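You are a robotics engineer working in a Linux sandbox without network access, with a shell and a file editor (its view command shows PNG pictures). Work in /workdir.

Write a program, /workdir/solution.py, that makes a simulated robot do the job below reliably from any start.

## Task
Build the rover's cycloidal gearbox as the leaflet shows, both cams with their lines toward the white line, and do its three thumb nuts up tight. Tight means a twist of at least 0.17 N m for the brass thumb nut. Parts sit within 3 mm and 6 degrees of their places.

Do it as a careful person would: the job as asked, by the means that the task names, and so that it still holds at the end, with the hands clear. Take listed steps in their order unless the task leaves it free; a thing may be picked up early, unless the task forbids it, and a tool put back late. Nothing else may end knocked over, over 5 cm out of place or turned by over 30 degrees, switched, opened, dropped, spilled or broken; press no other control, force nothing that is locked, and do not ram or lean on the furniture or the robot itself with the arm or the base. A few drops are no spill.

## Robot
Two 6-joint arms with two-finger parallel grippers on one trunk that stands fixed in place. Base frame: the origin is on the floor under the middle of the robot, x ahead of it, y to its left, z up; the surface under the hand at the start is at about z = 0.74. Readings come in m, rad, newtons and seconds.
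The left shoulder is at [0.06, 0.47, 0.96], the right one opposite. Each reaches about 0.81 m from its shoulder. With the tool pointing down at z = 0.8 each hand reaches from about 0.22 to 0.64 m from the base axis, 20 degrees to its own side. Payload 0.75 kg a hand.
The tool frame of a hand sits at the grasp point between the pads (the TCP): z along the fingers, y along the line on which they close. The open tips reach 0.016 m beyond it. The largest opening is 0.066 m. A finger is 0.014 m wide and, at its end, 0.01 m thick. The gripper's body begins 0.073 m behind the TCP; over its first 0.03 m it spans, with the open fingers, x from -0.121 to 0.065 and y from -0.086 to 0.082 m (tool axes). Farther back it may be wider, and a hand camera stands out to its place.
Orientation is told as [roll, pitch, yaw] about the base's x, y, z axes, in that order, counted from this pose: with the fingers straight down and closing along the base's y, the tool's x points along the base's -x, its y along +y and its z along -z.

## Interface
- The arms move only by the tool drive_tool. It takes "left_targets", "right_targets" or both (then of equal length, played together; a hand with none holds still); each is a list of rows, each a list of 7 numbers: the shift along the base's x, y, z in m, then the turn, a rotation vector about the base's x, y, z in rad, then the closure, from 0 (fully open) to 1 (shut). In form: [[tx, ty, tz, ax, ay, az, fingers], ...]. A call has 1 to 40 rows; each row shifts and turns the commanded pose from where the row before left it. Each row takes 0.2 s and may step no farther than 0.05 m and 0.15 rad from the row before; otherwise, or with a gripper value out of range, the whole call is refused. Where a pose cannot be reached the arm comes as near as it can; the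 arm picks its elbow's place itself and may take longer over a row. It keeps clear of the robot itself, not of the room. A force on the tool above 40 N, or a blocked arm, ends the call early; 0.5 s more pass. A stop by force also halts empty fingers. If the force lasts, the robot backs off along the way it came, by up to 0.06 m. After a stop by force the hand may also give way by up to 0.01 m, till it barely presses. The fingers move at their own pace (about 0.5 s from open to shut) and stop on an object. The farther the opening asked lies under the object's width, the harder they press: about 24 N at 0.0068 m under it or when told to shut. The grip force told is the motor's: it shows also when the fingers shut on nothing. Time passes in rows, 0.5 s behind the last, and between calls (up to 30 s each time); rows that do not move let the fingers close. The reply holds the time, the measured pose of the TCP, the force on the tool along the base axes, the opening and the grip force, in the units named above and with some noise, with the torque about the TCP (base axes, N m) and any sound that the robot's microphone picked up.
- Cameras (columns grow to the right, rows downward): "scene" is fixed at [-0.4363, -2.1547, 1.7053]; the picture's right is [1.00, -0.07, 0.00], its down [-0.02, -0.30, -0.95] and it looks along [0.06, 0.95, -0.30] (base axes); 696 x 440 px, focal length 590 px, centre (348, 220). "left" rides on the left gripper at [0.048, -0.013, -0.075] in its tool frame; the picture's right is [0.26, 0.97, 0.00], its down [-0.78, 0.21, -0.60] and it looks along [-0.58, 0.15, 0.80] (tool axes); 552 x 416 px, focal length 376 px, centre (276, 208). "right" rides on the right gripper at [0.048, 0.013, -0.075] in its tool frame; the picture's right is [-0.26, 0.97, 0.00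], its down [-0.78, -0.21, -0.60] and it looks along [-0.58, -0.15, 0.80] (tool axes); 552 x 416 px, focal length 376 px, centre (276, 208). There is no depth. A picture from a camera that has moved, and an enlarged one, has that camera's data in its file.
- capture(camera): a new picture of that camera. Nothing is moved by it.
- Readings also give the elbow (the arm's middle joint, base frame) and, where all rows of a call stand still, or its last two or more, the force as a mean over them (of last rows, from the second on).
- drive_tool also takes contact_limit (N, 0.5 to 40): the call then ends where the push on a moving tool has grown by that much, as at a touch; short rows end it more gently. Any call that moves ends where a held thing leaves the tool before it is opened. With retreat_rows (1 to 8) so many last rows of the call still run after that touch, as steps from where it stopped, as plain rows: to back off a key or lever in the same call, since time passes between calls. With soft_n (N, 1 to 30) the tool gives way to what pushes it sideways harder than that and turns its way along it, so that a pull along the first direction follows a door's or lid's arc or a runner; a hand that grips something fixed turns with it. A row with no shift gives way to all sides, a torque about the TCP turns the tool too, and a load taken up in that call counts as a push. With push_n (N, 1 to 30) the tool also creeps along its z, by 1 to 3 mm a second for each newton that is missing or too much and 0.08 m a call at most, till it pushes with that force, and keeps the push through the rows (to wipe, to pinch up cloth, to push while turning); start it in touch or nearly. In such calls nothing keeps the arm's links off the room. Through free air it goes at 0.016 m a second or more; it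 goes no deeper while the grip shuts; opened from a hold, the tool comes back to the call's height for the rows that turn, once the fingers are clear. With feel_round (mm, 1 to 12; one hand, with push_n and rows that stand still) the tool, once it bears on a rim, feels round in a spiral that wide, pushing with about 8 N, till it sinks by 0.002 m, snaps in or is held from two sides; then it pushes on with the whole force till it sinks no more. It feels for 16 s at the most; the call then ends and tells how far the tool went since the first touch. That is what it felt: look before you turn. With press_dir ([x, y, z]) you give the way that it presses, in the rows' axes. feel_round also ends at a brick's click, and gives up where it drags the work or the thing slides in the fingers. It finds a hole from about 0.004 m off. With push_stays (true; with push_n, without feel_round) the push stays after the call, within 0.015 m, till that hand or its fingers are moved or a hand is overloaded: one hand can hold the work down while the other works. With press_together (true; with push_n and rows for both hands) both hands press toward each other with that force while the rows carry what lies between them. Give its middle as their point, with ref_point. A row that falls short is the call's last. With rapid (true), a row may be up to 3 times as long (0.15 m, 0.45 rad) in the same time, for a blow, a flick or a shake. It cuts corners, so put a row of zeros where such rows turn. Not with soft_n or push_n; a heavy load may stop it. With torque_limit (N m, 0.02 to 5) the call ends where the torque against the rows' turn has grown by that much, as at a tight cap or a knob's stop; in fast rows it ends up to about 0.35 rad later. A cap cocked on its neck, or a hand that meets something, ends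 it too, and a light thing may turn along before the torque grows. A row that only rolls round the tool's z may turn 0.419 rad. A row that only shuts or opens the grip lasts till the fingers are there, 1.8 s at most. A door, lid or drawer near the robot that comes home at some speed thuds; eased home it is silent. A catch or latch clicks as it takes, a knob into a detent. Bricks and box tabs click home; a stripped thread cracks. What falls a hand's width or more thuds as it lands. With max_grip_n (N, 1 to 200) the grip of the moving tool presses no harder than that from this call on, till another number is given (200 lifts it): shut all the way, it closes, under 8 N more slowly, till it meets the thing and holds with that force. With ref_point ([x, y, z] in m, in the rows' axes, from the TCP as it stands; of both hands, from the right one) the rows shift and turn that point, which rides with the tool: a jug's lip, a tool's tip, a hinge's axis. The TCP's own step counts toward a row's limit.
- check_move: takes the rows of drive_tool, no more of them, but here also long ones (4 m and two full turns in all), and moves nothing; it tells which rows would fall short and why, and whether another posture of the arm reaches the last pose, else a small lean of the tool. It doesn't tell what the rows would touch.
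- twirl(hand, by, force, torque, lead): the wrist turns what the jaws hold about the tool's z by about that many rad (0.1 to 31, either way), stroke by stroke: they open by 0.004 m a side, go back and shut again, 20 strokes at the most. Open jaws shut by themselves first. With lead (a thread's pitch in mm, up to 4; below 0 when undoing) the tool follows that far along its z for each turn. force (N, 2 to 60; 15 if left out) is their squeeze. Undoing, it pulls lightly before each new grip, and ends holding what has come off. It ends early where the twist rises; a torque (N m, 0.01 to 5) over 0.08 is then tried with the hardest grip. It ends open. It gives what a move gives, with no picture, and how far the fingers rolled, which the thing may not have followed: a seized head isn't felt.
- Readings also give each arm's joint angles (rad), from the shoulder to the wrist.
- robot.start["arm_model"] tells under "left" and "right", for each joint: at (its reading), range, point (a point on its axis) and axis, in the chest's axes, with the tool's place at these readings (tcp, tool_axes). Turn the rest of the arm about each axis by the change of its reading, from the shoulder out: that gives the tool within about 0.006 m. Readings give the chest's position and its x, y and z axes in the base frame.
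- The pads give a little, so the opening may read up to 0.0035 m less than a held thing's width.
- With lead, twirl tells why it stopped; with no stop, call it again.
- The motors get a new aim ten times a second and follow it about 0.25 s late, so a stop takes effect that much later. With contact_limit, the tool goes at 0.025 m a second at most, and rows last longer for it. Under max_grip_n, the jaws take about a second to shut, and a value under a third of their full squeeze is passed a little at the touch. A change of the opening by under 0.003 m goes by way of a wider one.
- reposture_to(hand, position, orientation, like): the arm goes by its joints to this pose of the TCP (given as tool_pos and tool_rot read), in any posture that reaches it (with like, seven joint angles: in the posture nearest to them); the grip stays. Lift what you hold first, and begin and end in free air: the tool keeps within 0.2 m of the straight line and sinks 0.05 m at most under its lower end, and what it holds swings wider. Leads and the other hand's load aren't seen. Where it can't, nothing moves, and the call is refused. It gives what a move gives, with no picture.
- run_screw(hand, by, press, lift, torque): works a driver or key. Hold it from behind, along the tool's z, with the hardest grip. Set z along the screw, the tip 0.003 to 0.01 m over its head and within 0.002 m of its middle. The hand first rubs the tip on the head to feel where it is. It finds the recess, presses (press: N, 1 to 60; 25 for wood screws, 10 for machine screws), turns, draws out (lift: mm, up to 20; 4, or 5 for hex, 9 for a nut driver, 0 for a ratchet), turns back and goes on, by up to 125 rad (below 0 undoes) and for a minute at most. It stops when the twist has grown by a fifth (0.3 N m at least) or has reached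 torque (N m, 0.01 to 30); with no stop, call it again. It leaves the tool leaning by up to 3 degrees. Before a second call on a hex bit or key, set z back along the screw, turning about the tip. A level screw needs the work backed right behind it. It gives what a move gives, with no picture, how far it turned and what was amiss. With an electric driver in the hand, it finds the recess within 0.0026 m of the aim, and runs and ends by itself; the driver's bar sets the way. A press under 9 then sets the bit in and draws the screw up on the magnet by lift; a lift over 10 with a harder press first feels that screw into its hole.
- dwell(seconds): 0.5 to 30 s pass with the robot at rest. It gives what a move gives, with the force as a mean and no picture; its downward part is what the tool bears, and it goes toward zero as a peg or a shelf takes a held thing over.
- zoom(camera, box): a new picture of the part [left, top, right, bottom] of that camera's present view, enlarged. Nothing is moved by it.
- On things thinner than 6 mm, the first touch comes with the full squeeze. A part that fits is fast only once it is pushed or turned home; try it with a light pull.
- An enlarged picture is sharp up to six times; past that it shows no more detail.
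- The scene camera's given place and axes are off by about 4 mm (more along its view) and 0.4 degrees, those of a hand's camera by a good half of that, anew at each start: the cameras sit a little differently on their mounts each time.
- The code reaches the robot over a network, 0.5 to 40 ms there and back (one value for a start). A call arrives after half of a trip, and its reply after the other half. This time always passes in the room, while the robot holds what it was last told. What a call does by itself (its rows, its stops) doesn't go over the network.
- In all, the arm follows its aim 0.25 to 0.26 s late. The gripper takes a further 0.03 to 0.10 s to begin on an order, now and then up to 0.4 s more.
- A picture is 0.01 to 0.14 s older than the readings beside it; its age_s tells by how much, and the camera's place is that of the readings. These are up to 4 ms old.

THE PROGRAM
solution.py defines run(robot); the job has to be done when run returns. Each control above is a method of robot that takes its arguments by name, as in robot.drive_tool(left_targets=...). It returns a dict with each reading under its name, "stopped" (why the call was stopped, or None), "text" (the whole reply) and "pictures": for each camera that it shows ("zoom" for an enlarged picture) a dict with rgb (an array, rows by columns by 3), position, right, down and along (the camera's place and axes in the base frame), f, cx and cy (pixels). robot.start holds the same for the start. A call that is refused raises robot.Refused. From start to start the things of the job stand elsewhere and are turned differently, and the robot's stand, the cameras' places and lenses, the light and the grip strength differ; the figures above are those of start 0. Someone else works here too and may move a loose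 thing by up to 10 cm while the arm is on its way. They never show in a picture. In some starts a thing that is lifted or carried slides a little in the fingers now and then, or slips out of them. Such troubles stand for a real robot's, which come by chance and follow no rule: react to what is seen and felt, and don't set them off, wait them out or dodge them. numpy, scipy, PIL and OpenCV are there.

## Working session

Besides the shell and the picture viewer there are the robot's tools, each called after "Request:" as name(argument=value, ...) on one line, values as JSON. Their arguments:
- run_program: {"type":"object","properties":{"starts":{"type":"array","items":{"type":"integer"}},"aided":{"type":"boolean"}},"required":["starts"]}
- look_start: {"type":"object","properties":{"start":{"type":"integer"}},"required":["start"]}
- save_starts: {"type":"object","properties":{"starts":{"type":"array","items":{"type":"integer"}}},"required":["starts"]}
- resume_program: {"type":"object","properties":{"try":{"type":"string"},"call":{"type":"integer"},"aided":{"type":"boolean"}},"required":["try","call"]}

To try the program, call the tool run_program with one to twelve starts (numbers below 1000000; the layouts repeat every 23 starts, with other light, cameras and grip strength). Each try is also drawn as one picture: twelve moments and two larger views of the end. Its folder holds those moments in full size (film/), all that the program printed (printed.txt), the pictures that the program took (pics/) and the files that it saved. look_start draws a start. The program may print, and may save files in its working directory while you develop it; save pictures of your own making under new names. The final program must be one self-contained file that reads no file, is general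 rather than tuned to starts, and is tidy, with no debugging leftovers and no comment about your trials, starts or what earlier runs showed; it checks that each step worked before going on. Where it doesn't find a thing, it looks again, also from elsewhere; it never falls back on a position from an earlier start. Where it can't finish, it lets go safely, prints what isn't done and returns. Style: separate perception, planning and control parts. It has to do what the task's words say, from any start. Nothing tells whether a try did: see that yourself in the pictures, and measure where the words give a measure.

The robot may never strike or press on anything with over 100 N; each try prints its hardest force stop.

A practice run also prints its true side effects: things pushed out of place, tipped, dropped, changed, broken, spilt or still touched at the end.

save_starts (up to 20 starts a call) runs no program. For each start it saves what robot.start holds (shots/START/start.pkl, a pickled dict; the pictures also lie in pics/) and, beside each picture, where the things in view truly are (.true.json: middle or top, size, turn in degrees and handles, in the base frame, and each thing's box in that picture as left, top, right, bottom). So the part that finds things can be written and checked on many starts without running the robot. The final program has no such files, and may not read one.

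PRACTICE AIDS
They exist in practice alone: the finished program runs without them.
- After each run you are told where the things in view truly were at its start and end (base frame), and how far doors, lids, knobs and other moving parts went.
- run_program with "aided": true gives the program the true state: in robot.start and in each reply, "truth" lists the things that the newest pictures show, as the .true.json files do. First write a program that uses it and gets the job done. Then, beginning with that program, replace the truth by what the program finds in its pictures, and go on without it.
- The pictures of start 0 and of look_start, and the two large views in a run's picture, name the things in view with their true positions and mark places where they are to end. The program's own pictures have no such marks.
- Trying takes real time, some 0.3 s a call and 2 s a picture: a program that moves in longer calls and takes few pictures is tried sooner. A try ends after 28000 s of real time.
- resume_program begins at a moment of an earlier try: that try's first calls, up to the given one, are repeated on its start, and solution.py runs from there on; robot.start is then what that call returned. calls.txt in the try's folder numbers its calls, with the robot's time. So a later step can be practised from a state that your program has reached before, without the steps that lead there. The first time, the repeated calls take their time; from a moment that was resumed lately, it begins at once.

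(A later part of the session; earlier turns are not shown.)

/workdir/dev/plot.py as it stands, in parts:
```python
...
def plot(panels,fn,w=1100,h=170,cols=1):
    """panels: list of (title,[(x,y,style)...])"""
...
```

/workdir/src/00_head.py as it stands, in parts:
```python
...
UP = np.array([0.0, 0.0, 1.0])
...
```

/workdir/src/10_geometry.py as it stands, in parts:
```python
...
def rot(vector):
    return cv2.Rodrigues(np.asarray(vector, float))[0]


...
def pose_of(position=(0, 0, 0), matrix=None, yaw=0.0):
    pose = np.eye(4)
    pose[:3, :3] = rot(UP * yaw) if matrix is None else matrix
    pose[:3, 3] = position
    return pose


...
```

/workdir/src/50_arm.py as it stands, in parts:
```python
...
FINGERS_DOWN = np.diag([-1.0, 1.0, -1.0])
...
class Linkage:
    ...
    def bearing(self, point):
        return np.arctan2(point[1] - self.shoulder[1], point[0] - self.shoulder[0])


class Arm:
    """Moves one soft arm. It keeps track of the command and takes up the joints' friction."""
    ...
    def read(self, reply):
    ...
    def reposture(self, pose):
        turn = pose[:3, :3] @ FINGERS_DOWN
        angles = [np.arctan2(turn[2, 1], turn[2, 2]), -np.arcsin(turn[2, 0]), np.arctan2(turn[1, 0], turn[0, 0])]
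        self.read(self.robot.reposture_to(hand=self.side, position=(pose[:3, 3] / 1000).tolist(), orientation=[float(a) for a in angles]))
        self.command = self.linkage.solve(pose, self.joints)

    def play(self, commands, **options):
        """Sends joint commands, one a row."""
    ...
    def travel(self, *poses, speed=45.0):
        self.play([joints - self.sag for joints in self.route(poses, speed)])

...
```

```bash
cd /workdir && cat src/30_fit.py src/50_arm.py && cat dev/build.py dev/lib.py dev/mont.py dev/plot.py
```

```text
# ======================================================================================
# Perception: fitting a shape's edges to pictures
# ======================================================================================

class Picture:
    """A picture with its lens data; free marks the pixels that no finger covers."""

    def __init__(self, data):
        self.rgb = np.ascontiguousarray(data["rgb"])
        self.f = float(data["f"])
        self.centre = np.array([data["cx"], data["cy"]], float) - 0.5
        self.smooth = cv2.GaussianBlur(self.rgb.astype(np.float32), (0, 0), 0.8)
        self.size = np.array(self.rgb.shape[1::-1])
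        self.free = np.ones(self.rgb.shape[:2], bool)
        self.dx, self.dy = (cv2.Sobel(self.smooth, cv2.CV_32F, *order, scale=1 / 8) for order in ((1, 0), (0, 1)))
        self.grain = 0.6 + 2.0 * float(np.percentile(length(self.dx[::3, ::3]), 35))

    def project(self, points):
        return points[..., :2] / np.maximum(points[..., 2:], 1.0) * self.f + self.centre

    def rays(self, pixels):
        flat = (np.asarray(pixels, float) - self.centre) / self.f
        return np.concatenate([flat, np.ones_like(flat[..., :1])], -1)

    def shows(self, pixels, margin=3):
        inside = ((pixels > margin) & (pixels < self.size - 1 - margin)).all(-1)
        whole = np.clip(np.round(pixels), 0, self.size - 1).astype(int)
        return inside & self.free[whole[..., 1], whole[..., 0]]

    def colours(self, pixels):
        grid = np.asarray(pixels, np.float32)
        flat = cv2.remap(self.smooth, grid.reshape(-1, grid.shape[-2], 2), None, cv2.INTER_LINEAR, borderMode=cv2.BORDER_REPLICATE)
        return flat.reshape(grid.shape[:-1] + (3,))

    def edge_maps(self, blur):
        """For eight directions of an edge's normal, how clearly such an edge shows at each pixel."""
        maps = []
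        for angle in np.arange(8) * np.pi / 8:
            across = length(self.dx * np.float32(np.cos(angle)) + self.dy * np.float32(np.sin(angle)))
            along = length(self.dy * np.float32(np.cos(angle)) - self.dx * np.float32(np.sin(angle)))
            clear = np.maximum(across - along, 0)
            maps.append(cv2.GaussianBlur(clear / (clear + 2 * self.grain), (0, 0), blur))
        return np.array(maps)


@dataclass
class Fit:
    pose: np.ndarray
    information: np.ndarray     # what the pictures alone tell, as an inverse covariance of a nudge
    score: float                # the share of the edges in view that were found
    count: int                  # how many edge points were in view
    picture_pose: np.ndarray = None


class Trace:
    """The edge points of a shape that one picture can show."""

    def __init__(self, shape, pose, picture, camera, others=(), spacing=2.5):
        self.picture, self.to_camera = picture, inverse(camera)
        eye = apply(inverse(pose), camera[:3, 3])
        self.points, self.tangents, self.weights = shape.edges_from(eye)
        self.index = np.arange(len(self.points))
        pixels, _, depth = self.at(pose)
        stride = np.maximum(1, np.round(spacing * depth / (0.8 * picture.f)))
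        self.keep(picture.shows(pixels) & (depth > 20) & (self.index % stride == 0))
        self.keep(~shape.hides(self.points, eye))
        for other, place in others:
            points, viewer = apply(inverse(place) @ pose, self.points), apply(inverse(place), camera[:3, 3])
            hidden = other.hides(points, viewer)
            for side in (inverse(place) @ camera)[:3, :2].T:
                hidden |= other.hides(points + 0.5 * side, viewer) | other.hides(points - 0.5 * side, viewer)
            self.keep(~hidden)

    def keep(self, which):
        self.points, self.tangents, self.weights, self.index = (
            a[which] for a in (self.points, self.tangents, self.weights, self.index))

    def at(self, pose):
        """Pixels, unit normals and depths of the points."""
        seen = self.to_camera @ pose
        points = apply(seen, self.points)
        pixels = self.picture.project(points)
        way = self.picture.project(points + 0.05 * self.tangents @ seen[:3, :3].T) - pixels
        return pixels, way[:, ::-1] * [1, -1] / np.maximum(length(way), 1e-9)[:, None], points[:, 2]

    def match(self, pose, width):
        """Finds for each point the likeliest edge along its normal, some width pixels from it at most."""
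        pixels, self.normals, _ = self.at(pose)
        offsets = np.arange(-np.ceil(2 * width) - 1.5, np.ceil(2 * width) + 2, 0.5)
        profile = self.picture.colours(pixels[:, None] + offsets[:, None] * self.normals[:, None])
        slope, offsets = length(profile[:, 2:] - profile[:, :-2]), offsets[1:-1]
        middle = slope[:, 1:-1]
        clear = middle / (middle + 2 * self.picture.grain)
        merit = ((middle >= slope[:, :-2]) & (middle > slope[:, 2:])) * clear * np.exp(-0.5 * (offsets[1:-1] / width) ** 2)
        rows, best = np.arange(len(pixels)), merit.argmax(1)
        before, peak, after = (slope[rows, best + k] for k in range(3))
        fine = np.clip(0.5 * (before - after) / np.minimum(before - 2 * peak + after, -1e-6), -0.5, 0.5)
        self.found = pixels + (offsets[best + 1] + 0.5 * fine)[:, None] * self.normals
        self.clear = np.clip((peak / self.picture.grain - 0.8) / 1.5, 0, 1) * (merit[rows, best] > 0)

    def linearise(self, pose):
        """Each point's distance in pixels to its edge, and how a nudge of the pose moves the point."""
        arms = self.points @ pose[:3, :3].T
        points = apply(self.to_camera, arms + pose[:3, 3])
        gaps = ((self.found - self.picture.project(points)) * self.normals).sum(1)
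        pull = np.c_[self.normals, -(self.normals * points[:, :2]).sum(1) / points[:, 2]] * self.picture.f / points[:, 2:]
        pull = pull @ self.to_camera[:3, :3]
        return gaps, np.c_[pull, np.cross(arms, pull)]


def spread(shift, height=None, lean=DEG, yaw=DEG):
    """The inverse covariance of a nudge, from standard deviations."""
    return np.diag(1 / np.array([shift, shift, shift if height is None else height, lean, lean, yaw], float) ** 2)


def fit_shape(shape, pose, views, prior, others=(), widths=(3, 2, 1.3, 1), expected=None):
    """Refines a pose on (picture, camera pose) views. The prior holds it to the expected pose."""
    expected = pose if expected is None else expected
    information, found, total, count = np.zeros((6, 6)), 0.0, 0.0, 0
    for number, width in enumerate(widths):
        if number in (0, len(widths) - 2):
            traces = [Trace(shape, pose, picture, camera, others) for picture, camera in views]
            traces = [trace for trace in traces if len(trace.points) > 5]
        if not traces:
            return Fit(pose, np.zeros((6, 6)), 0.0, 0)
        for trace in traces:
            trace.match(pose, width)
        for _ in range(3):
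            information, pull, found, total, count = np.zeros((6, 6)), np.zeros(6), 0.0, 0.0, 0
            for trace in traces:
                gaps, rates = trace.linearise(pose)
                weights = trace.weights * trace.clear / (1 + (gaps / (0.6 * width)) ** 2) ** 2
                weights *= 4 / (1 + weights.sum() / 100)
                information += rates.T @ (rates * weights[:, None])
                pull += rates.T @ (gaps * weights)
                found += (trace.weights * trace.clear * (abs(gaps) < 1.1)).sum()
                total, count = total + trace.weights.sum(), count + len(gaps)
            pose = nudged(pose, np.linalg.solve(information + prior, pull - prior @ difference(pose, expected)))
    return Fit(pose, information, found / total, count)


def search_shape(shape, pose, picture, camera, reach, yaws=(0.0,), others=(), level=True):
    """The pose, shifted by up to reach and turned by one of the yaws, whose edges show best.

    It shifts level with the table, or else across the line of sight."""
    scale = picture.f / length(pose[:3, 3] - camera[:3, 3])
    step = max(1, int(reach * scale / 24))
    maps = picture.edge_maps(0.6 + 0.6 * step) * picture.free
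    ticks = np.arange(-int(reach * scale / step), int(reach * scale / step) + 1) * step
    shifts = np.array([s for s in itertools.product(ticks, ticks) if np.hypot(*s) <= ticks[-1] + 0.5])
    best = (-1.0, pose, np.zeros(2))
    for yaw in yaws:
        turned = pose @ pose_of(yaw=yaw)
        trace = Trace(shape, turned, picture, camera, others)
        trace.keep(slice(None, None, 1 + len(trace.points) // 260))
        if len(trace.points) > 5:
            pixels, normals, _ = trace.at(turned)
            bins = np.round(np.arctan2(normals[:, 1], normals[:, 0]) / np.pi * 8).astype(int) % 8
            where = np.clip(np.round(pixels).astype(int)[None] + shifts[:, None], 0, picture.size - 1)
            scores = maps[bins, where[..., 1], where[..., 0]] @ trace.weights / (trace.weights.sum() + 5)
            scores *= 1 - 0.15 * (length(shifts) / max(ticks[-1], 1)) ** 2
            if scores.max() > best[0]:
                best = (scores.max(), turned, shifts[scores.argmax()])
    score, pose, shift = best
    anchor = apply(pose, UP * max(shape.top, 0) * 0.7)
    local = apply(inverse(camera), anchor)
    ray = camera[:3, :3] @ picture.rays(picture.project(local) + shift)
    depth = (anchor[2] - camera[2, 3]) / ray[2] if level else local[2]
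    return shifted(pose, camera[:3, 3] + ray * depth - anchor), score


# ======================================================================================
# Control: one arm
# ======================================================================================

FINGERS_DOWN = np.diag([-1.0, 1.0, -1.0])
MOVING_JOINTS = [0, 1, 3, 4, 5, 6]
MAX_OPENING = 66.0


class Linkage:
    """The arm's kinematics, from the model that the robot tells."""

    def __init__(self, model, chest):
        self.rest = np.array(model["at"])[MOVING_JOINTS]
        self.limits = np.array(model["range"])[MOVING_JOINTS]
        self.points = apply(chest, np.array(model["point"])[MOVING_JOINTS] * 1000)
        axes = np.array(model["axis"])[MOVING_JOINTS] @ chest[:3, :3].T
        self.axes = axes / length(axes)[:, None]
        self.tool = chest @ pose_of(np.array(model["tcp"]) * 1000, rot(rotvec(np.array(model["tool_axes"], float).T)))
        self.shoulder = self.points[1]
        self.hand_length = length(self.tool[:3, 3] - self.points[4])

    def forward(self, joints):
        """The tool's pose and its Jacobian."""
        turn, shift, axes, points = np.eye(3), np.zeros(3), np.empty((6, 3)), np.empty((6, 3))
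        for k in range(6):
            axes[k], points[k] = turn @ self.axes[k], turn @ self.points[k] + shift
            turn = turn @ rot(self.axes[k] * (joints[k] - self.rest[k]))
            shift = points[k] - turn @ self.points[k]
        pose = pose_of(shift, turn) @ self.tool
        return pose, np.vstack([np.cross(axes, pose[:3, 3] - points).T, axes.T])

    def solve(self, pose, joints):
        """The joint angles for a pose, found from the given ones on; None where there are none."""
        joints, scale = np.array(joints, float), np.array([1, 1, 1, 200, 200, 200.0])
        for _ in range(40):
            reached, jacobian = self.forward(joints)
            miss, jacobian = difference(pose, reached) * scale, jacobian * scale[:, None]
            if abs(miss).max() < 0.005:
                return joints
            step = np.linalg.solve(jacobian.T @ jacobian + 0.5 * np.eye(6), jacobian.T @ miss)
            joints += step * min(1, 0.4 / abs(step).max())
        return None

    def stretch(self, pose):
        """The distance from shoulder to wrist."""
        return length(pose[:3, 3] - self.hand_length * pose[:3, 2] - self.shoulder)

    def bearing(self, point):
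        return np.arctan2(point[1] - self.shoulder[1], point[0] - self.shoulder[0])


class Arm:
    """Moves one soft arm. It keeps track of the command and takes up the joints' friction."""

    def __init__(self, robot, side):
        self.robot, self.side, start = robot, side, robot.start
        chest = pose_of(np.array(start["chest position"]) * 1000, rot(rotvec(np.array(start["chest axes"], float).T)))
        self.linkage = Linkage(start["arm_model"][side], chest)
        self.offsets = np.zeros(6)
        self.closure = 0.0
        self.log = []
        self.read(start)
        self.command = self.joints.copy()
        given = start["pictures"][side]
        camera = pose_of(np.array(given["position"]) * 1000, rot(rotvec(np.c_[given["right"], given["down"], given["along"]])))
        self.given_mount = self.mount = inverse(self.tool()) @ camera
        self.sag = np.array([0, 15, 11, 0, -1, 0]) / 1000
        self.slack = np.array([5.5, 14, 11, 1.5, 2.5, 6.5]) / 1000

    def read(self, reply):
        roll, pitch, yaw = reply[f"{self.side}_tool_rot"]
        turn = rot([0, 0, yaw]) @ rot([0, pitch, 0]) @ rot([roll, 0, 0]) @ FINGERS_DOWN
        angles = np.array(reply[f"{self.side}_joint angles"])[MOVING_JOINTS]
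        joints = self.linkage.solve(pose_of(np.array(reply[f"{self.side}_tool_pos"]) * 1000, turn), angles)
        self.joints = angles if joints is None else joints
        self.opening = reply[f"{self.side}_gripper_width"] * 1000
        self.reply = reply

    def tool(self):
        """Where the tool truly is, as far as calibration tells."""
        return self.linkage.forward(self.joints + self.offsets)[0]

    def camera(self):
        return self.tool() @ self.mount

    def joints_for(self, pose, near=None):
        joints = self.linkage.solve(pose, (self.joints if near is None else near) + self.offsets)
        if joints is None:
            raise Trouble(f"the {self.side} arm cannot reach a pose")
        return joints - self.offsets

    def reposture(self, pose):
        turn = pose[:3, :3] @ FINGERS_DOWN
        angles = [np.arctan2(turn[2, 1], turn[2, 2]), -np.arcsin(turn[2, 0]), np.arctan2(turn[1, 0], turn[0, 0])]
        self.read(self.robot.reposture_to(hand=self.side, position=(pose[:3, 3] / 1000).tolist(), orientation=[float(a) for a in angles]))
        self.command = self.linkage.solve(pose, self.joints)

    def play(self, commands, **options):
        """Sends joint commands, one a row."""
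        for first in range(0, len(commands), 40):
            chunk = commands[first:first + 40]
            poses = [self.linkage.forward(joints)[0] for joints in [self.command, *chunk]]
            steps = [difference(b, a) for a, b in zip(poses, poses[1:])]
            rows = [[*(step[:3] / 1000).tolist(), *step[3:].tolist(), float(self.closure)] for step in steps]
            before = self.joints
            self.read(self.robot.drive_tool(**{f"{self.side}_targets": rows}, **options))
            self.log.append((np.array([self.command, *chunk]), before, self.joints, self.reply["time_s"], self.reply[f"{self.side}_force"]))
            self.command = np.array(chunk[-1])
            if self.reply["stopped"]:
                self.command = self.joints.copy()
                raise Trouble(self.reply["stopped"])

    def route(self, poses, speed=45.0):
        """Joint angles along straight lines through the poses, one set a row, easing off toward the end."""
        here, joints, path = self.linkage.forward(self.command + self.sag + self.offsets)[0], self.command + self.sag, []
        for number, pose in enumerate(poses):
            step = difference(pose, here)
            count = int(np.ceil(max(length(step[:3]) / speed, length(step[3:]) / 0.135, 0.01)))
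            shares = np.arange(1, count + 1) / count
            if number == len(poses) - 1 and count > 1:
                shares = np.r_[shares[:-1], 1 - 0.3 / count, 1]
            for share in shares:
                joints = self.joints_for(nudged(here, step * share), joints)
                path.append(joints)
            here = pose
        return path

    def travel(self, *poses, speed=45.0):
        self.play([joints - self.sag for joints in self.route(poses, speed)])

    def inch(self, pose, speed=4.0, hold=1):
        """A short straight move: every joint first takes up its slack, and is relaxed at the end."""
        start, goal = self.joints, self.joints_for(pose)
        lead = self.slack * np.clip((goal - start) / (0.04 * self.slack + 2e-4), -1, 1) - self.sag
        count = int(np.ceil(max(length(difference(pose, self.tool()) * [1, 1, 1, 60, 60, 60]) / speed, 1)))
        path = [start + (goal - start) * share + lead for share in np.linspace(0, 1, count + 1)]
        self.play(path + path[-1:] * hold + [goal - self.sag])

    def capture(self):
        return Picture(self.robot.capture(camera=self.side)["pictures"][self.side])


import glob,sys
src=''.join(open(f).read() for f in sorted(glob.glob('/workdir/src/*.py')))
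for extra in sys.argv[1:]: src+='\n'+open(extra).read()
open('/workdir/solution.py','w').write(src.rstrip()+'\n')
compile(src,'solution.py','exec');print(len(src.splitlines()),'lines')
import glob,pickle,sys,os
from PIL import Image
sys.path.insert(0,'/workdir/dev')
from mont import mont
for _f in sorted(glob.glob('/workdir/src/*.py')): exec(compile(open(_f).read(),_f,'exec'))
np.set_printoptions(precision=2,suppress=True,linewidth=170)
import sys,numpy as np
from PIL import Image, ImageDraw
def mont(files,out,cols=2,scale=1.0,flip=False,gain=1.0,label=True):
    ims=[Image.open(f).convert('RGB') if isinstance(f,str) else Image.fromarray(f) for f in files]
    if flip: ims=[i.rotate(180) for i in ims]
    w,h=int(ims[0].width*scale),int(ims[0].height*scale)
    o=Image.new('RGB',(w*cols,h*((len(ims)+cols-1)//cols)))
    for k,i in enumerate(ims):
        i=i.resize((w,h),Image.LANCZOS)
        if gain!=1: i=i.point(lambda v:min(255,int(255*(v/255)**(1/gain))))
        if label: ImageDraw.Draw(i).text((3,2),files[k].split('/')[-1][:-4] if isinstance(files[k],str) else str(k),fill=(255,255,0))
        o.paste(i,(w*(k%cols),h*(k//cols)))
    o.save(out)
if __name__=='__main__':
    mont(sys.argv[4:],'/workdir/pics/a.png',int(sys.argv[1]),float(sys.argv[2]),gain=float(sys.argv[3]))
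import numpy as np, cv2
COL=[(200,60,20),(20,20,220),(20,160,20),(160,20,160),(0,160,200),(90,90,90),(200,160,0)]
def plot(panels,fn,w=1100,h=170,cols=1):
    """panels: list of (title,[(x,y,style)...])"""
    rows=(len(panels)+cols-1)//cols; w//=cols
    im=np.full((h*rows,w*cols,3),255,np.uint8)
    for k,(t,ss) in enumerate(panels):
        ox,oy=(k%cols)*w,(k//cols)*h
        X=np.concatenate([np.asarray(s[0],float) for s in ss]);Y=np.concatenate([np.asarray(s[1],float) for s in ss])
        x0,x1,y0,y1=np.nanmin(X),np.nanmax(X)+1e-9,np.nanmin(Y),np.nanmax(Y)+1e-9
        P=lambda x,y:(int(ox+55+(x-x0)/(x1-x0)*(w-65)),int(oy+h-16-(y-y0)/(y1-y0)*(h-30)))
        for y in np.linspace(y0,y1,5):
            cv2.line(im,P(x0,y),P(x1,y),(225,225,225)); cv2.putText(im,'%.3g'%y,(ox+2,P(x0,y)[1]+4),0,.36,(0,0,0))
        for x in np.linspace(x0,x1,6): cv2.putText(im,'%.3g'%x,(P(x,y0)[0]-12,oy+h-3),0,.33,(0,0,0))
        for i,s in enumerate(ss):
            pts=[P(x,y) for x,y in zip(s[0],s[1]) if np.isfinite(y)]
            if len(s)<3:
                for a,b in zip(pts,pts[1:]): cv2.line(im,a,b,COL[i%7],1,cv2.LINE_AA)
            for a in pts: cv2.circle(im,a,1,COL[i%7],-1)
        cv2.putText(im,t,(ox+60,oy+11),0,.42,(0,0,0))
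    cv2.imwrite(fn,im)
```

```bash
cd /workdir && cat dev/x1.py dev/x2.py
```

```text
import pickle
from PIL import Image
def tool_pose(arm,point,tilt,swing=0.,roll=0.):
    return pose_of(point,rot(UP*(arm.linkage.bearing(point)+swing))@rot([0,-tilt,0])@rot(UP*roll)@FINGERS_DOWN)
def run(robot):
    rng=np.random.default_rng(1);out=[];fine=[]
    arms={h:Arm(robot,h) for h in('left','right')}
    home=lambda a:pose_of((300,300 if a.side=='left' else -300,1030),FINGERS_DOWN)
    def shot(a,tag):
        d=robot.capture(camera=a.side)['pictures'][a.side];out.append((tag,a.side,a.joints.copy(),a.command.copy(),a.opening,{k:v for k,v in d.items() if k!='rgb'}))
    for a in arms.values(): a.reposture(home(a))
    for a in arms.values():
        for g in(0,.6):
            a.closure=g;a.play([a.command]*3);shot(a,'fing')
        a.closure=0;n=0
        while n<12:
            T=tool_pose(a,np.array([450,-20,800.]),rng.uniform(-.15,.5),rng.uniform(-.6,.6),rng.uniform(-1.3,1.3));cam=T@a.mount
            T=shifted(T,T[:3,3]-cam[:3,3]-cam[:3,2]*rng.uniform(220,300))
            if a.linkage.stretch(T)>585 or T[2,3]<890 or T[0,3]>480: continue
            a.travel(T);shot(a,'far');n+=1
        T=tool_pose(a,np.array([420,-10 if a.side=='right' else 10,900.]),.25)
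        a.travel(T);shot(a,'near')
        for k in range(10 if a.side=='right' else 5):
            G=shifted(T,rng.uniform(-1,1,3)*[3,3,6])
            for it in range(3):
                a.inch(G,hold=1+k%2);fine.append((a.side,k,it,difference(a.tool(),G)))
            shot(a,'near')
        a.travel(home(a))
    L,R=arms['left'],arms['right'];L.closure=.6
    R.travel(tool_pose(R,np.array([275,-140,950.]),.9,.35))
    for yaw in(-.2,-1.77):
        L.travel(pose_of((330,0,950),rot(UP*yaw)@FINGERS_DOWN));shot(R,'side');out.append(('L',L.joints.copy(),L.opening))
        robot.zoom(camera='right',box=[190,130,330,235])
    pickle.dump((out,fine,{k:v for k,v in robot.start.items()},{h:a.log for h,a in arms.items()}),open('log.pkl','wb'))
import pickle
def tool_pose(arm,point,tilt,swing=0.,roll=0.):
    return pose_of(point,rot(UP*(arm.linkage.bearing(point)+swing))@rot([0,-tilt,0])@rot(UP*roll)@FINGERS_DOWN)
def run(robot):
    a=Arm(robot,'right');a.reposture(pose_of((300,-300,1030),FINGERS_DOWN));out=[]
    a.travel(tool_pose(a,np.array([440,-20,890.]),.2));q0=a.command.copy();E=np.eye(6)/1000
    def rec(tag): out.append((tag,a.command.copy(),a.joints.copy(),strip(a.reply)))
    strip=lambda r:{k:v for k,v in r.items() if k.startswith('right') or k=='time_s'}
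    robot.dwell(seconds=10)
    mode=int(abs(robot.start['right_tool_pos'][1]*1e4))
    mode={534:0,730:1,940:2}.get(mode,{533:0,729:1,939:2}.get(mode,0));print(mode)
    if mode==0:
      for j,st,n in((4,1,8),(3,1,8),(0,1.5,8),(2,3,9),(1,3.5,9)):
        for v in list(range(1,n+1))+list(range(n-1,-n-1,-1))+list(range(-n+1,1)):
            a.play([q0+E[j]*st*v]);rec(j)
    if mode==1:
      for j,amp in((1,30),(2,25),(4,10),(0,12)):
        for n in(1,2,4,8):
            for v in(1,0,-1,0,1,0,-1,0):
                c=a.command;g=q0+E[j]*amp*v;a.play([c+(g-c)*(k+1)/n for k in range(n)]);rec((j,n))
    if mode==2:
      rng=np.random.default_rng(0);b=np.array([6,16,12,2,3,7])/1000
      for pat in([2,-1.7,1.4,-1.1,.8,-.5,0],[1,2,1,-.8,-1.6,-.8,.6,1.2,.6,-.4,-.8,-.4,0],[1.5,1.5,-1.2,-1.2,.9,.9,-.6,-.6,0]):
        for k in range(12):
            a.play([q0+rng.uniform(-2,2,6)*b]);a.play([q0+b*v for v in pat]);rec(len(pat))
      for k in range(10): a.read(robot.dwell(seconds=1));rec('d')
    pickle.dump((out,q0),open('log.pkl','wb'))
```

```bash
cd /workdir && cat > dev/x3.py <<'EOF'
import pickle
def tool_pose(arm,point,tilt,swing=0.,roll=0.):
    return pose_of(point,rot(UP*(arm.linkage.bearing(point)+swing))@rot([0,-tilt,0])@rot(UP*roll)@FINGERS_DOWN)
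def run(robot):
    a=Arm(robot,'right');a.reposture(pose_of((300,-300,1030),FINGERS_DOWN));out=[]
    a.travel(tool_pose(a,np.array([440,-20,890.]),.2));q0=a.command.copy();E=np.eye(6)/1000
    def rec(tag): out.append((tag,a.command.copy(),a.joints.copy(),strip(a.reply)))
    strip=lambda r:{k:v for k,v in r.items() if k.startswith('right') or k=='time_s'}
    mode=int(abs(robot.start['right_tool_pos'][1]*1e4))
    mode={534:0,730:1,940:2}.get(mode,{533:0,729:1,939:2}.get(mode,0));print(mode)
    if mode==0:
      for j,st,n in((4,1.5,6),(3,1.5,6),(0,2,6),(2,3.5,7)):
        for v in list(range(1,n+1))+list(range(n-1,-n-1,-1))+list(range(-n+1,1)):
            g=q0+E[j]*st*v
            a.play([g+E[5]*60,g]);rec(j)
    if mode==1:
      for v in list(range(1,16))+list(range(14,-16,-1)):
            a.play([q0+E[5]*2*v]);rec(5)
      for j,st,n in((1,3.5,9),):
        for v in list(range(1,n+1))+list(range(n-1,-n-1,-1))+list(range(-n+1,1)):
            g=q0+E[j]*st*v
            a.play([g+E[5]*60,g]);rec(j)
    if mode==2:
      rng=np.random.default_rng(0);b=np.array([6,16,12,2,3,7])/1000
      for pat in([1.5,-1.3,1.1,-.9,.7,-.4,0],[1.4,1.4,0,-1.2,-1.2,0,1,1,0,-.8,-.8,0]):
        for k in range(12):
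            a.play([q0+rng.uniform(-1.2,1.2,6)*b]);a.play([q0+b*v for v in [0]+pat]+[q0+E[5]*60,q0]);rec(len(pat))
      for k in range(10): a.read(robot.dwell(seconds=1));rec('d')
    pickle.dump((out,q0),open('log.pkl','wb'))
EOF
python dev/build.py dev/x3.py
```

```text
675 lines
```

Request:
run_program(starts=[0,1,4])

```text
start 0: the program ran to its end; ended at 99 s after 102 calls; force stops 0; side effects: none; picture: runs/010_start0/film.png
truly, at the start (base frame, m): ball bearing middle [0.329, -0.073, 0.744], turned 72.0 degrees; orange lobed disc middle [0.398, 0.292, 0.744], turned 38.0 degrees; red cam middle [0.395, -0.195, 0.744], turned -34.0 degrees; ball bearing middle [0.514, -0.304, 0.744], turned -61.0 degrees; blue lobed disc middle [0.49, -0.219, 0.744], turned 167.0 degrees; white roller middle [0.478, 0.301, 0.751], turned 126.0 degrees; white roller middle [0.567, 0.367, 0.751], turned 75.0 degrees; white roller middle [0.519, 0.246, 0.751], turned -129.0 degrees; white roller middle [0.321, 0.126, 0.751], turned 136.0 degrees; white roller middle [0.548, 0.123, 0.751], turned -97.0 degrees; white roller middle [0.648, 0.239, 0.751], turned 3.0 degrees; white roller middle [0.373, 0.077, 0.751], turned -170.0 degrees; output hub middle [0.431, 0.158, 0.763], turned -77.0 degrees; green gearbox cover middle [0.402, -0.416, 0.744], turned 160.0 degrees; brass thumb nut middle [0.607, 0.016, 0.748], turned -168.0 degrees; brass thumb nut middle [0.362, 0.18, 0.748], turned 2.0 degrees
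truly, at the end (base frame, m): orange lobed disc middle [0.398, 0.292, 0.744], turned 38.0 degrees; ball bearing middle [0.514, -0.304, 0.744], turned -61.0 degrees; blue lobed disc middle [0.49, -0.219, 0.744], turned 167.0 degrees; white roller middle [0.478, 0.301, 0.751], turned 126.0 degrees; white roller middle [0.567, 0.367, 0.751], turned 75.0 degrees; white roller middle [0.519, 0.246, 0.751], turned -129.0 degrees; white roller middle [0.548, 0.123, 0.751], turned -97.0 degrees; white roller middle [0.648, 0.239, 0.751], turned 3.0 degrees; output hub middle [0.431, 0.158, 0.763], turned -77.0 degrees; green gearbox cover middle [0.402, -0.416, 0.744], turned 160.0 degrees; brass thumb nut middle [0.607, 0.016, 0.748], turned -168.0 degrees; brass thumb nut middle [0.362, 0.18, 0.748], turned 2.0 degrees; brass thumb nut middle [0.325, -0.122, 0.748], turned -126.0 degrees; gearbox leaflet middle [0.768, -0.059, 0.873], turned -81.0 degrees
0

start 1: the program ran to its end; ended at 70 s after 83 calls; force stops 0; side effects: none; picture: runs/010_start1/film.png
truly, at the start (base frame, m): gold cam middle [0.549, -0.134, 0.744], turned 163.0 degrees; ball bearing middle [0.322, 0.073, 0.744], turned -142.0 degrees; orange lobed disc middle [0.321, 0.289, 0.744], turned -61.0 degrees; red cam middle [0.401, 0.188, 0.744], turned 38.0 degrees; ball bearing middle [0.368, -0.289, 0.744], turned 153.0 degrees; blue lobed disc middle [0.489, -0.212, 0.744], turned 93.0 degrees; white roller middle [0.451, 0.128, 0.751], turned -108.0 degrees; white roller middle [0.56, 0.127, 0.751], turned 87.0 degrees; white roller middle [0.644, 0.238, 0.751], turned -99.0 degrees; white roller middle [0.475, 0.312, 0.751], turned 172.0 degrees; white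 roller middle [0.373, 0.015, 0.751], turned -149.0 degrees; white roller middle [0.525, 0.119, 0.751], turned 98.0 degrees; white roller middle [0.44, 0.212, 0.751], turned -47.0 degrees; output hub middle [0.516, 0.239, 0.763], turned -120.0 degrees; green gearbox cover middle [0.55, -0.373, 0.744], turned -162.0 degrees; brass thumb nut middle [0.367, -0.048, 0.748], turned -79.0 degrees
truly, at the end (base frame, m): ball bearing middle [0.322, 0.073, 0.744], turned -142.0 degrees; orange lobed disc middle [0.321, 0.289, 0.744], turned -61.0 degrees; red cam middle [0.401, 0.188, 0.744], turned 38.0 degrees; white roller middle [0.451, 0.128, 0.751], turned -108.0 degrees; white roller middle [0.56, 0.127, 0.751], turned 87.0 degrees; white roller middle [0.644, 0.238, 0.751], turned -99.0 degrees; white roller middle [0.475, 0.312, 0.751], turned 172.0 degrees; white roller middle [0.373, 0.015, 0.751], turned -149.0 degrees; white roller middle [0.525, 0.119, 0.751], turned 98.0 degrees; white roller middle [0.44, 0.212, 0.751], turned -47.0 degrees; output hub middle [0.516, 0.239, 0.763], turned -120.0 degrees; green gearbox cover middle [0.55, -0.373, 0.744], turned -162.0 degrees; brass thumb nut middle [0.367, -0.048, 0.748], turned -79.0 degrees; brass thumb nut middle [0.422, 0.283, 0.748], turned -63.0 degrees; brass thumb nut middle [0.613, 0.042, 0.748], turned -166.0 degrees; gearbox leaflet middle [0.804, 0.028, 0.873], turned -100.0 degrees
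1

start 4: the program ran to its end; ended at 110 s after 60 calls; force stops 0; side effects: none; picture: runs/010_start4/film.png
truly, at the start (base frame, m): gold cam middle [0.514, -0.139, 0.744], turned 120.0 degrees; ball bearing middle [0.517, 0.305, 0.744], turned 77.0 degrees; orange lobed disc middle [0.608, 0.346, 0.744], turned -136.0 degrees; red cam middle [0.576, -0.065, 0.744], turned 103.0 degrees; ball bearing middle [0.326, -0.233, 0.744], turned -58.0 degrees; blue lobed disc middle [0.59, -0.155, 0.744], turned -34.0 degrees; white roller middle [0.386, 0.344, 0.751], turned 66.0 degrees; white roller middle [0.367, 0.144, 0.751], turned 104.0 degrees; white roller middle [0.405, 0.146, 0.751], turned -99.0 degrees; white roller middle [0.392, 0.187, 0.751], turned -65.0 degrees; white roller middle [0.65, 0.107, 0.751], turned -21.0 degrees; white roller middle [0.502, 0.175, 0.751], turned 115.0 degrees; white roller middle [0.312, 0.378, 0.751], turned -18.0 degrees; output hub middle [0.412, 0.452, 0.763], turned 39.0 degrees; green gearbox cover middle [0.488, -0.375, 0.744], turned -36.0 degrees; brass thumb nut middle [0.306, 0.028, 0.748], turned 31.0 degrees
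truly, at the end (base frame, m): ball bearing middle [0.517, 0.305, 0.744], turned 77.0 degrees; orange lobed disc middle [0.608, 0.346, 0.744], turned -136.0 degrees; red cam middle [0.576, -0.065, 0.744], turned 103.0 degrees; ball bearing middle [0.326, -0.233, 0.744], turned -58.0 degrees; blue lobed disc middle [0.59, -0.155, 0.744], turned -34.0 degrees; white roller middle [0.386, 0.344, 0.751], turned 66.0 degrees; white roller middle [0.367, 0.144, 0.751], turned 104.0 degrees; white roller middle [0.405, 0.146, 0.751], turned -99.0 degrees; white roller middle [0.392, 0.187, 0.751], turned -65.0 degrees; white roller middle [0.65, 0.107, 0.751], turned -21.0 degrees; white roller middle [0.502, 0.175, 0.751], turned 115.0 degrees; white roller middle [0.312, 0.378, 0.751], turned -18.0 degrees; output hub middle [0.412, 0.452, 0.763], turned 39.0 degrees; green gearbox cover middle [0.488, -0.375, 0.744], turned -36.0 degrees; brass thumb nut middle [0.306, 0.028, 0.748], turned 31.0 degrees; brass thumb nut middle [0.626, 0.246, 0.748], turned 41.0 degrees
2
```

```bash
cd /workdir && cat > dev/an9.py <<'EOF'
exec(open('/workdir/dev/lib.py').read())
from plot import plot
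P=[]
for s in(0,1):
    out,q0=pickle.load(open(f'runs/010_start{s}/log.pkl','rb'))
    for j in dict.fromkeys(o[0] for o in out):
        o=[x for x in out if x[0]==j];C=np.array([x[1]-q0 for x in o])*1e3;Q=np.array([x[2]-q0 for x in o])*1e3
        P.append((f'joint {j}',[(C[:,j],Q[:,j])]))
        P.append((f'others while {j}',[(np.arange(len(o)),Q[:,k]-C[:,k]) for k in range(6)]))
plot(P,'pics/a.png',cols=2,h=190)
out,q0=pickle.load(open(f'runs/010_start4/log.pkl','rb'))
for o in out: print(o[0],(o[2]-q0)*1e3,o[3]['right_tool_pos'])
EOF
python dev/an9.py
```

```text
7 [-2.16 20.4  17.08  1.08 -6.48  4.66] [0.4403, -0.0213, 0.885]
7 [-0.14 23.37 16.45  1.36 -4.84  8.51] [0.4391, -0.0208, 0.8834]
7 [ 0.45 20.86 15.2  -2.25 -5.05  6.42] [0.4397, -0.0206, 0.8853]
7 [ 0.45 24.38 13.01 -1.88  4.61 10.22] [0.4386, -0.0218, 0.8836]
7 [ 0.31 25.62 16.12  2.69  0.25  1.64] [0.438, -0.0213, 0.882]
7 [ 0.25 25.66  6.05 -1.09  6.28  5.82] [0.4394, -0.0208, 0.8851]
7 [ 0.4  26.03 13.61 -0.73 -2.64  3.88] [0.4392, -0.0208, 0.8827]
7 [ 1.81 26.83  7.85 -4.68  1.33  3.69] [0.4395, -0.0203, 0.884]
7 [ 1.5  27.02  9.   -3.04  7.    5.75] [0.4385, -0.0213, 0.8833]
7 [ 2.51 27.51  8.74 -5.83 -1.21  9.69] [0.4395, -0.02, 0.8834]
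7 [ 2.35 25.13  2.85 -1.61 -1.98  8.06] [0.4401, -0.0182, 0.8868]
7 [ 1.74 31.27  3.44 -3.77  8.3   4.26] [0.439, -0.0207, 0.8826]
12 [ 1.65 26.65 13.31 -3.55 -6.94  8.07] [0.4396, -0.02, 0.8826]
12 [ 3.37 25.17 -3.09 -0.79 -0.08  3.87] [0.4402, -0.0169, 0.8887]
12 [ 1.02 28.53  1.02  1.46  3.44  2.75] [0.4397, -0.019, 0.8852]
12 [-0.53 31.05 -1.46 -2.91 -0.58  4.7 ] [0.4418, -0.0192, 0.8847]
12 [ 0.58 23.24  8.83 -3.12  0.94  5.86] [0.4399, -0.0205, 0.8858]
12 [ 3.36 27.97  4.8  -3.04  5.24  5.61] [0.4385, -0.0196, 0.8842]
12 [ 2.22 30.93  0.52 -2.65 -0.44  3.39] [0.4402, -0.0185, 0.8841]
12 [ 2.89 27.25 10.66 -3.76 -0.89  9.34] [0.4387, -0.02, 0.8829]
12 [ 2.12 27.2   8.6  -3.2   2.21  6.42] [0.4389, -0.0203, 0.8835]
12 [ 2.44 30.72  0.17 -1.6  -1.88  8.14] [0.4402, -0.018, 0.8844]
12 [ 3.47 29.56  3.32 -1.34  4.12  7.11] [0.4385, -0.019, 0.8838]
12 [ 2.8  26.55 11.97 -3.4  -9.51  7.19] [0.4396, -0.0189, 0.8832]
d [ 2.87 28.69  6.89 -1.04 -0.57  5.43] [0.4388, -0.0191, 0.8833]
d [ 2.87 28.61  6.7  -1.04 -0.3   5.43] [0.4388, -0.0191, 0.8834]
d [ 2.76 26.37 10.78 -1.03 -4.15  5.32] [0.4388, -0.0192, 0.8835]
d [ 2.62 26.52  9.83 -1.   -3.35  5.18] [0.4389, -0.0192, 0.8837]
d [ 2.62 26.44  9.64 -1.   -3.08  5.17] [0.4389, -0.0192, 0.8838]
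d [ 2.48 26.82  9.26 -0.97 -3.08  5.03] [0.439, -0.0192, 0.8837]
d [ 2.48 26.74  9.07 -0.97 -2.81  5.03] [0.439, -0.0192, 0.8838]
d [ 2.48 26.67  8.88 -0.97 -2.54  5.03] [0.439, -0.0192, 0.8839]
d [ 2.34 26.89  8.12 -0.94 -2.01  4.88] [0.4391, -0.0192, 0.884]
d [ 2.34 26.81  7.93 -0.94 -1.74  4.88] [0.4391, -0.0192, 0.8841]
```

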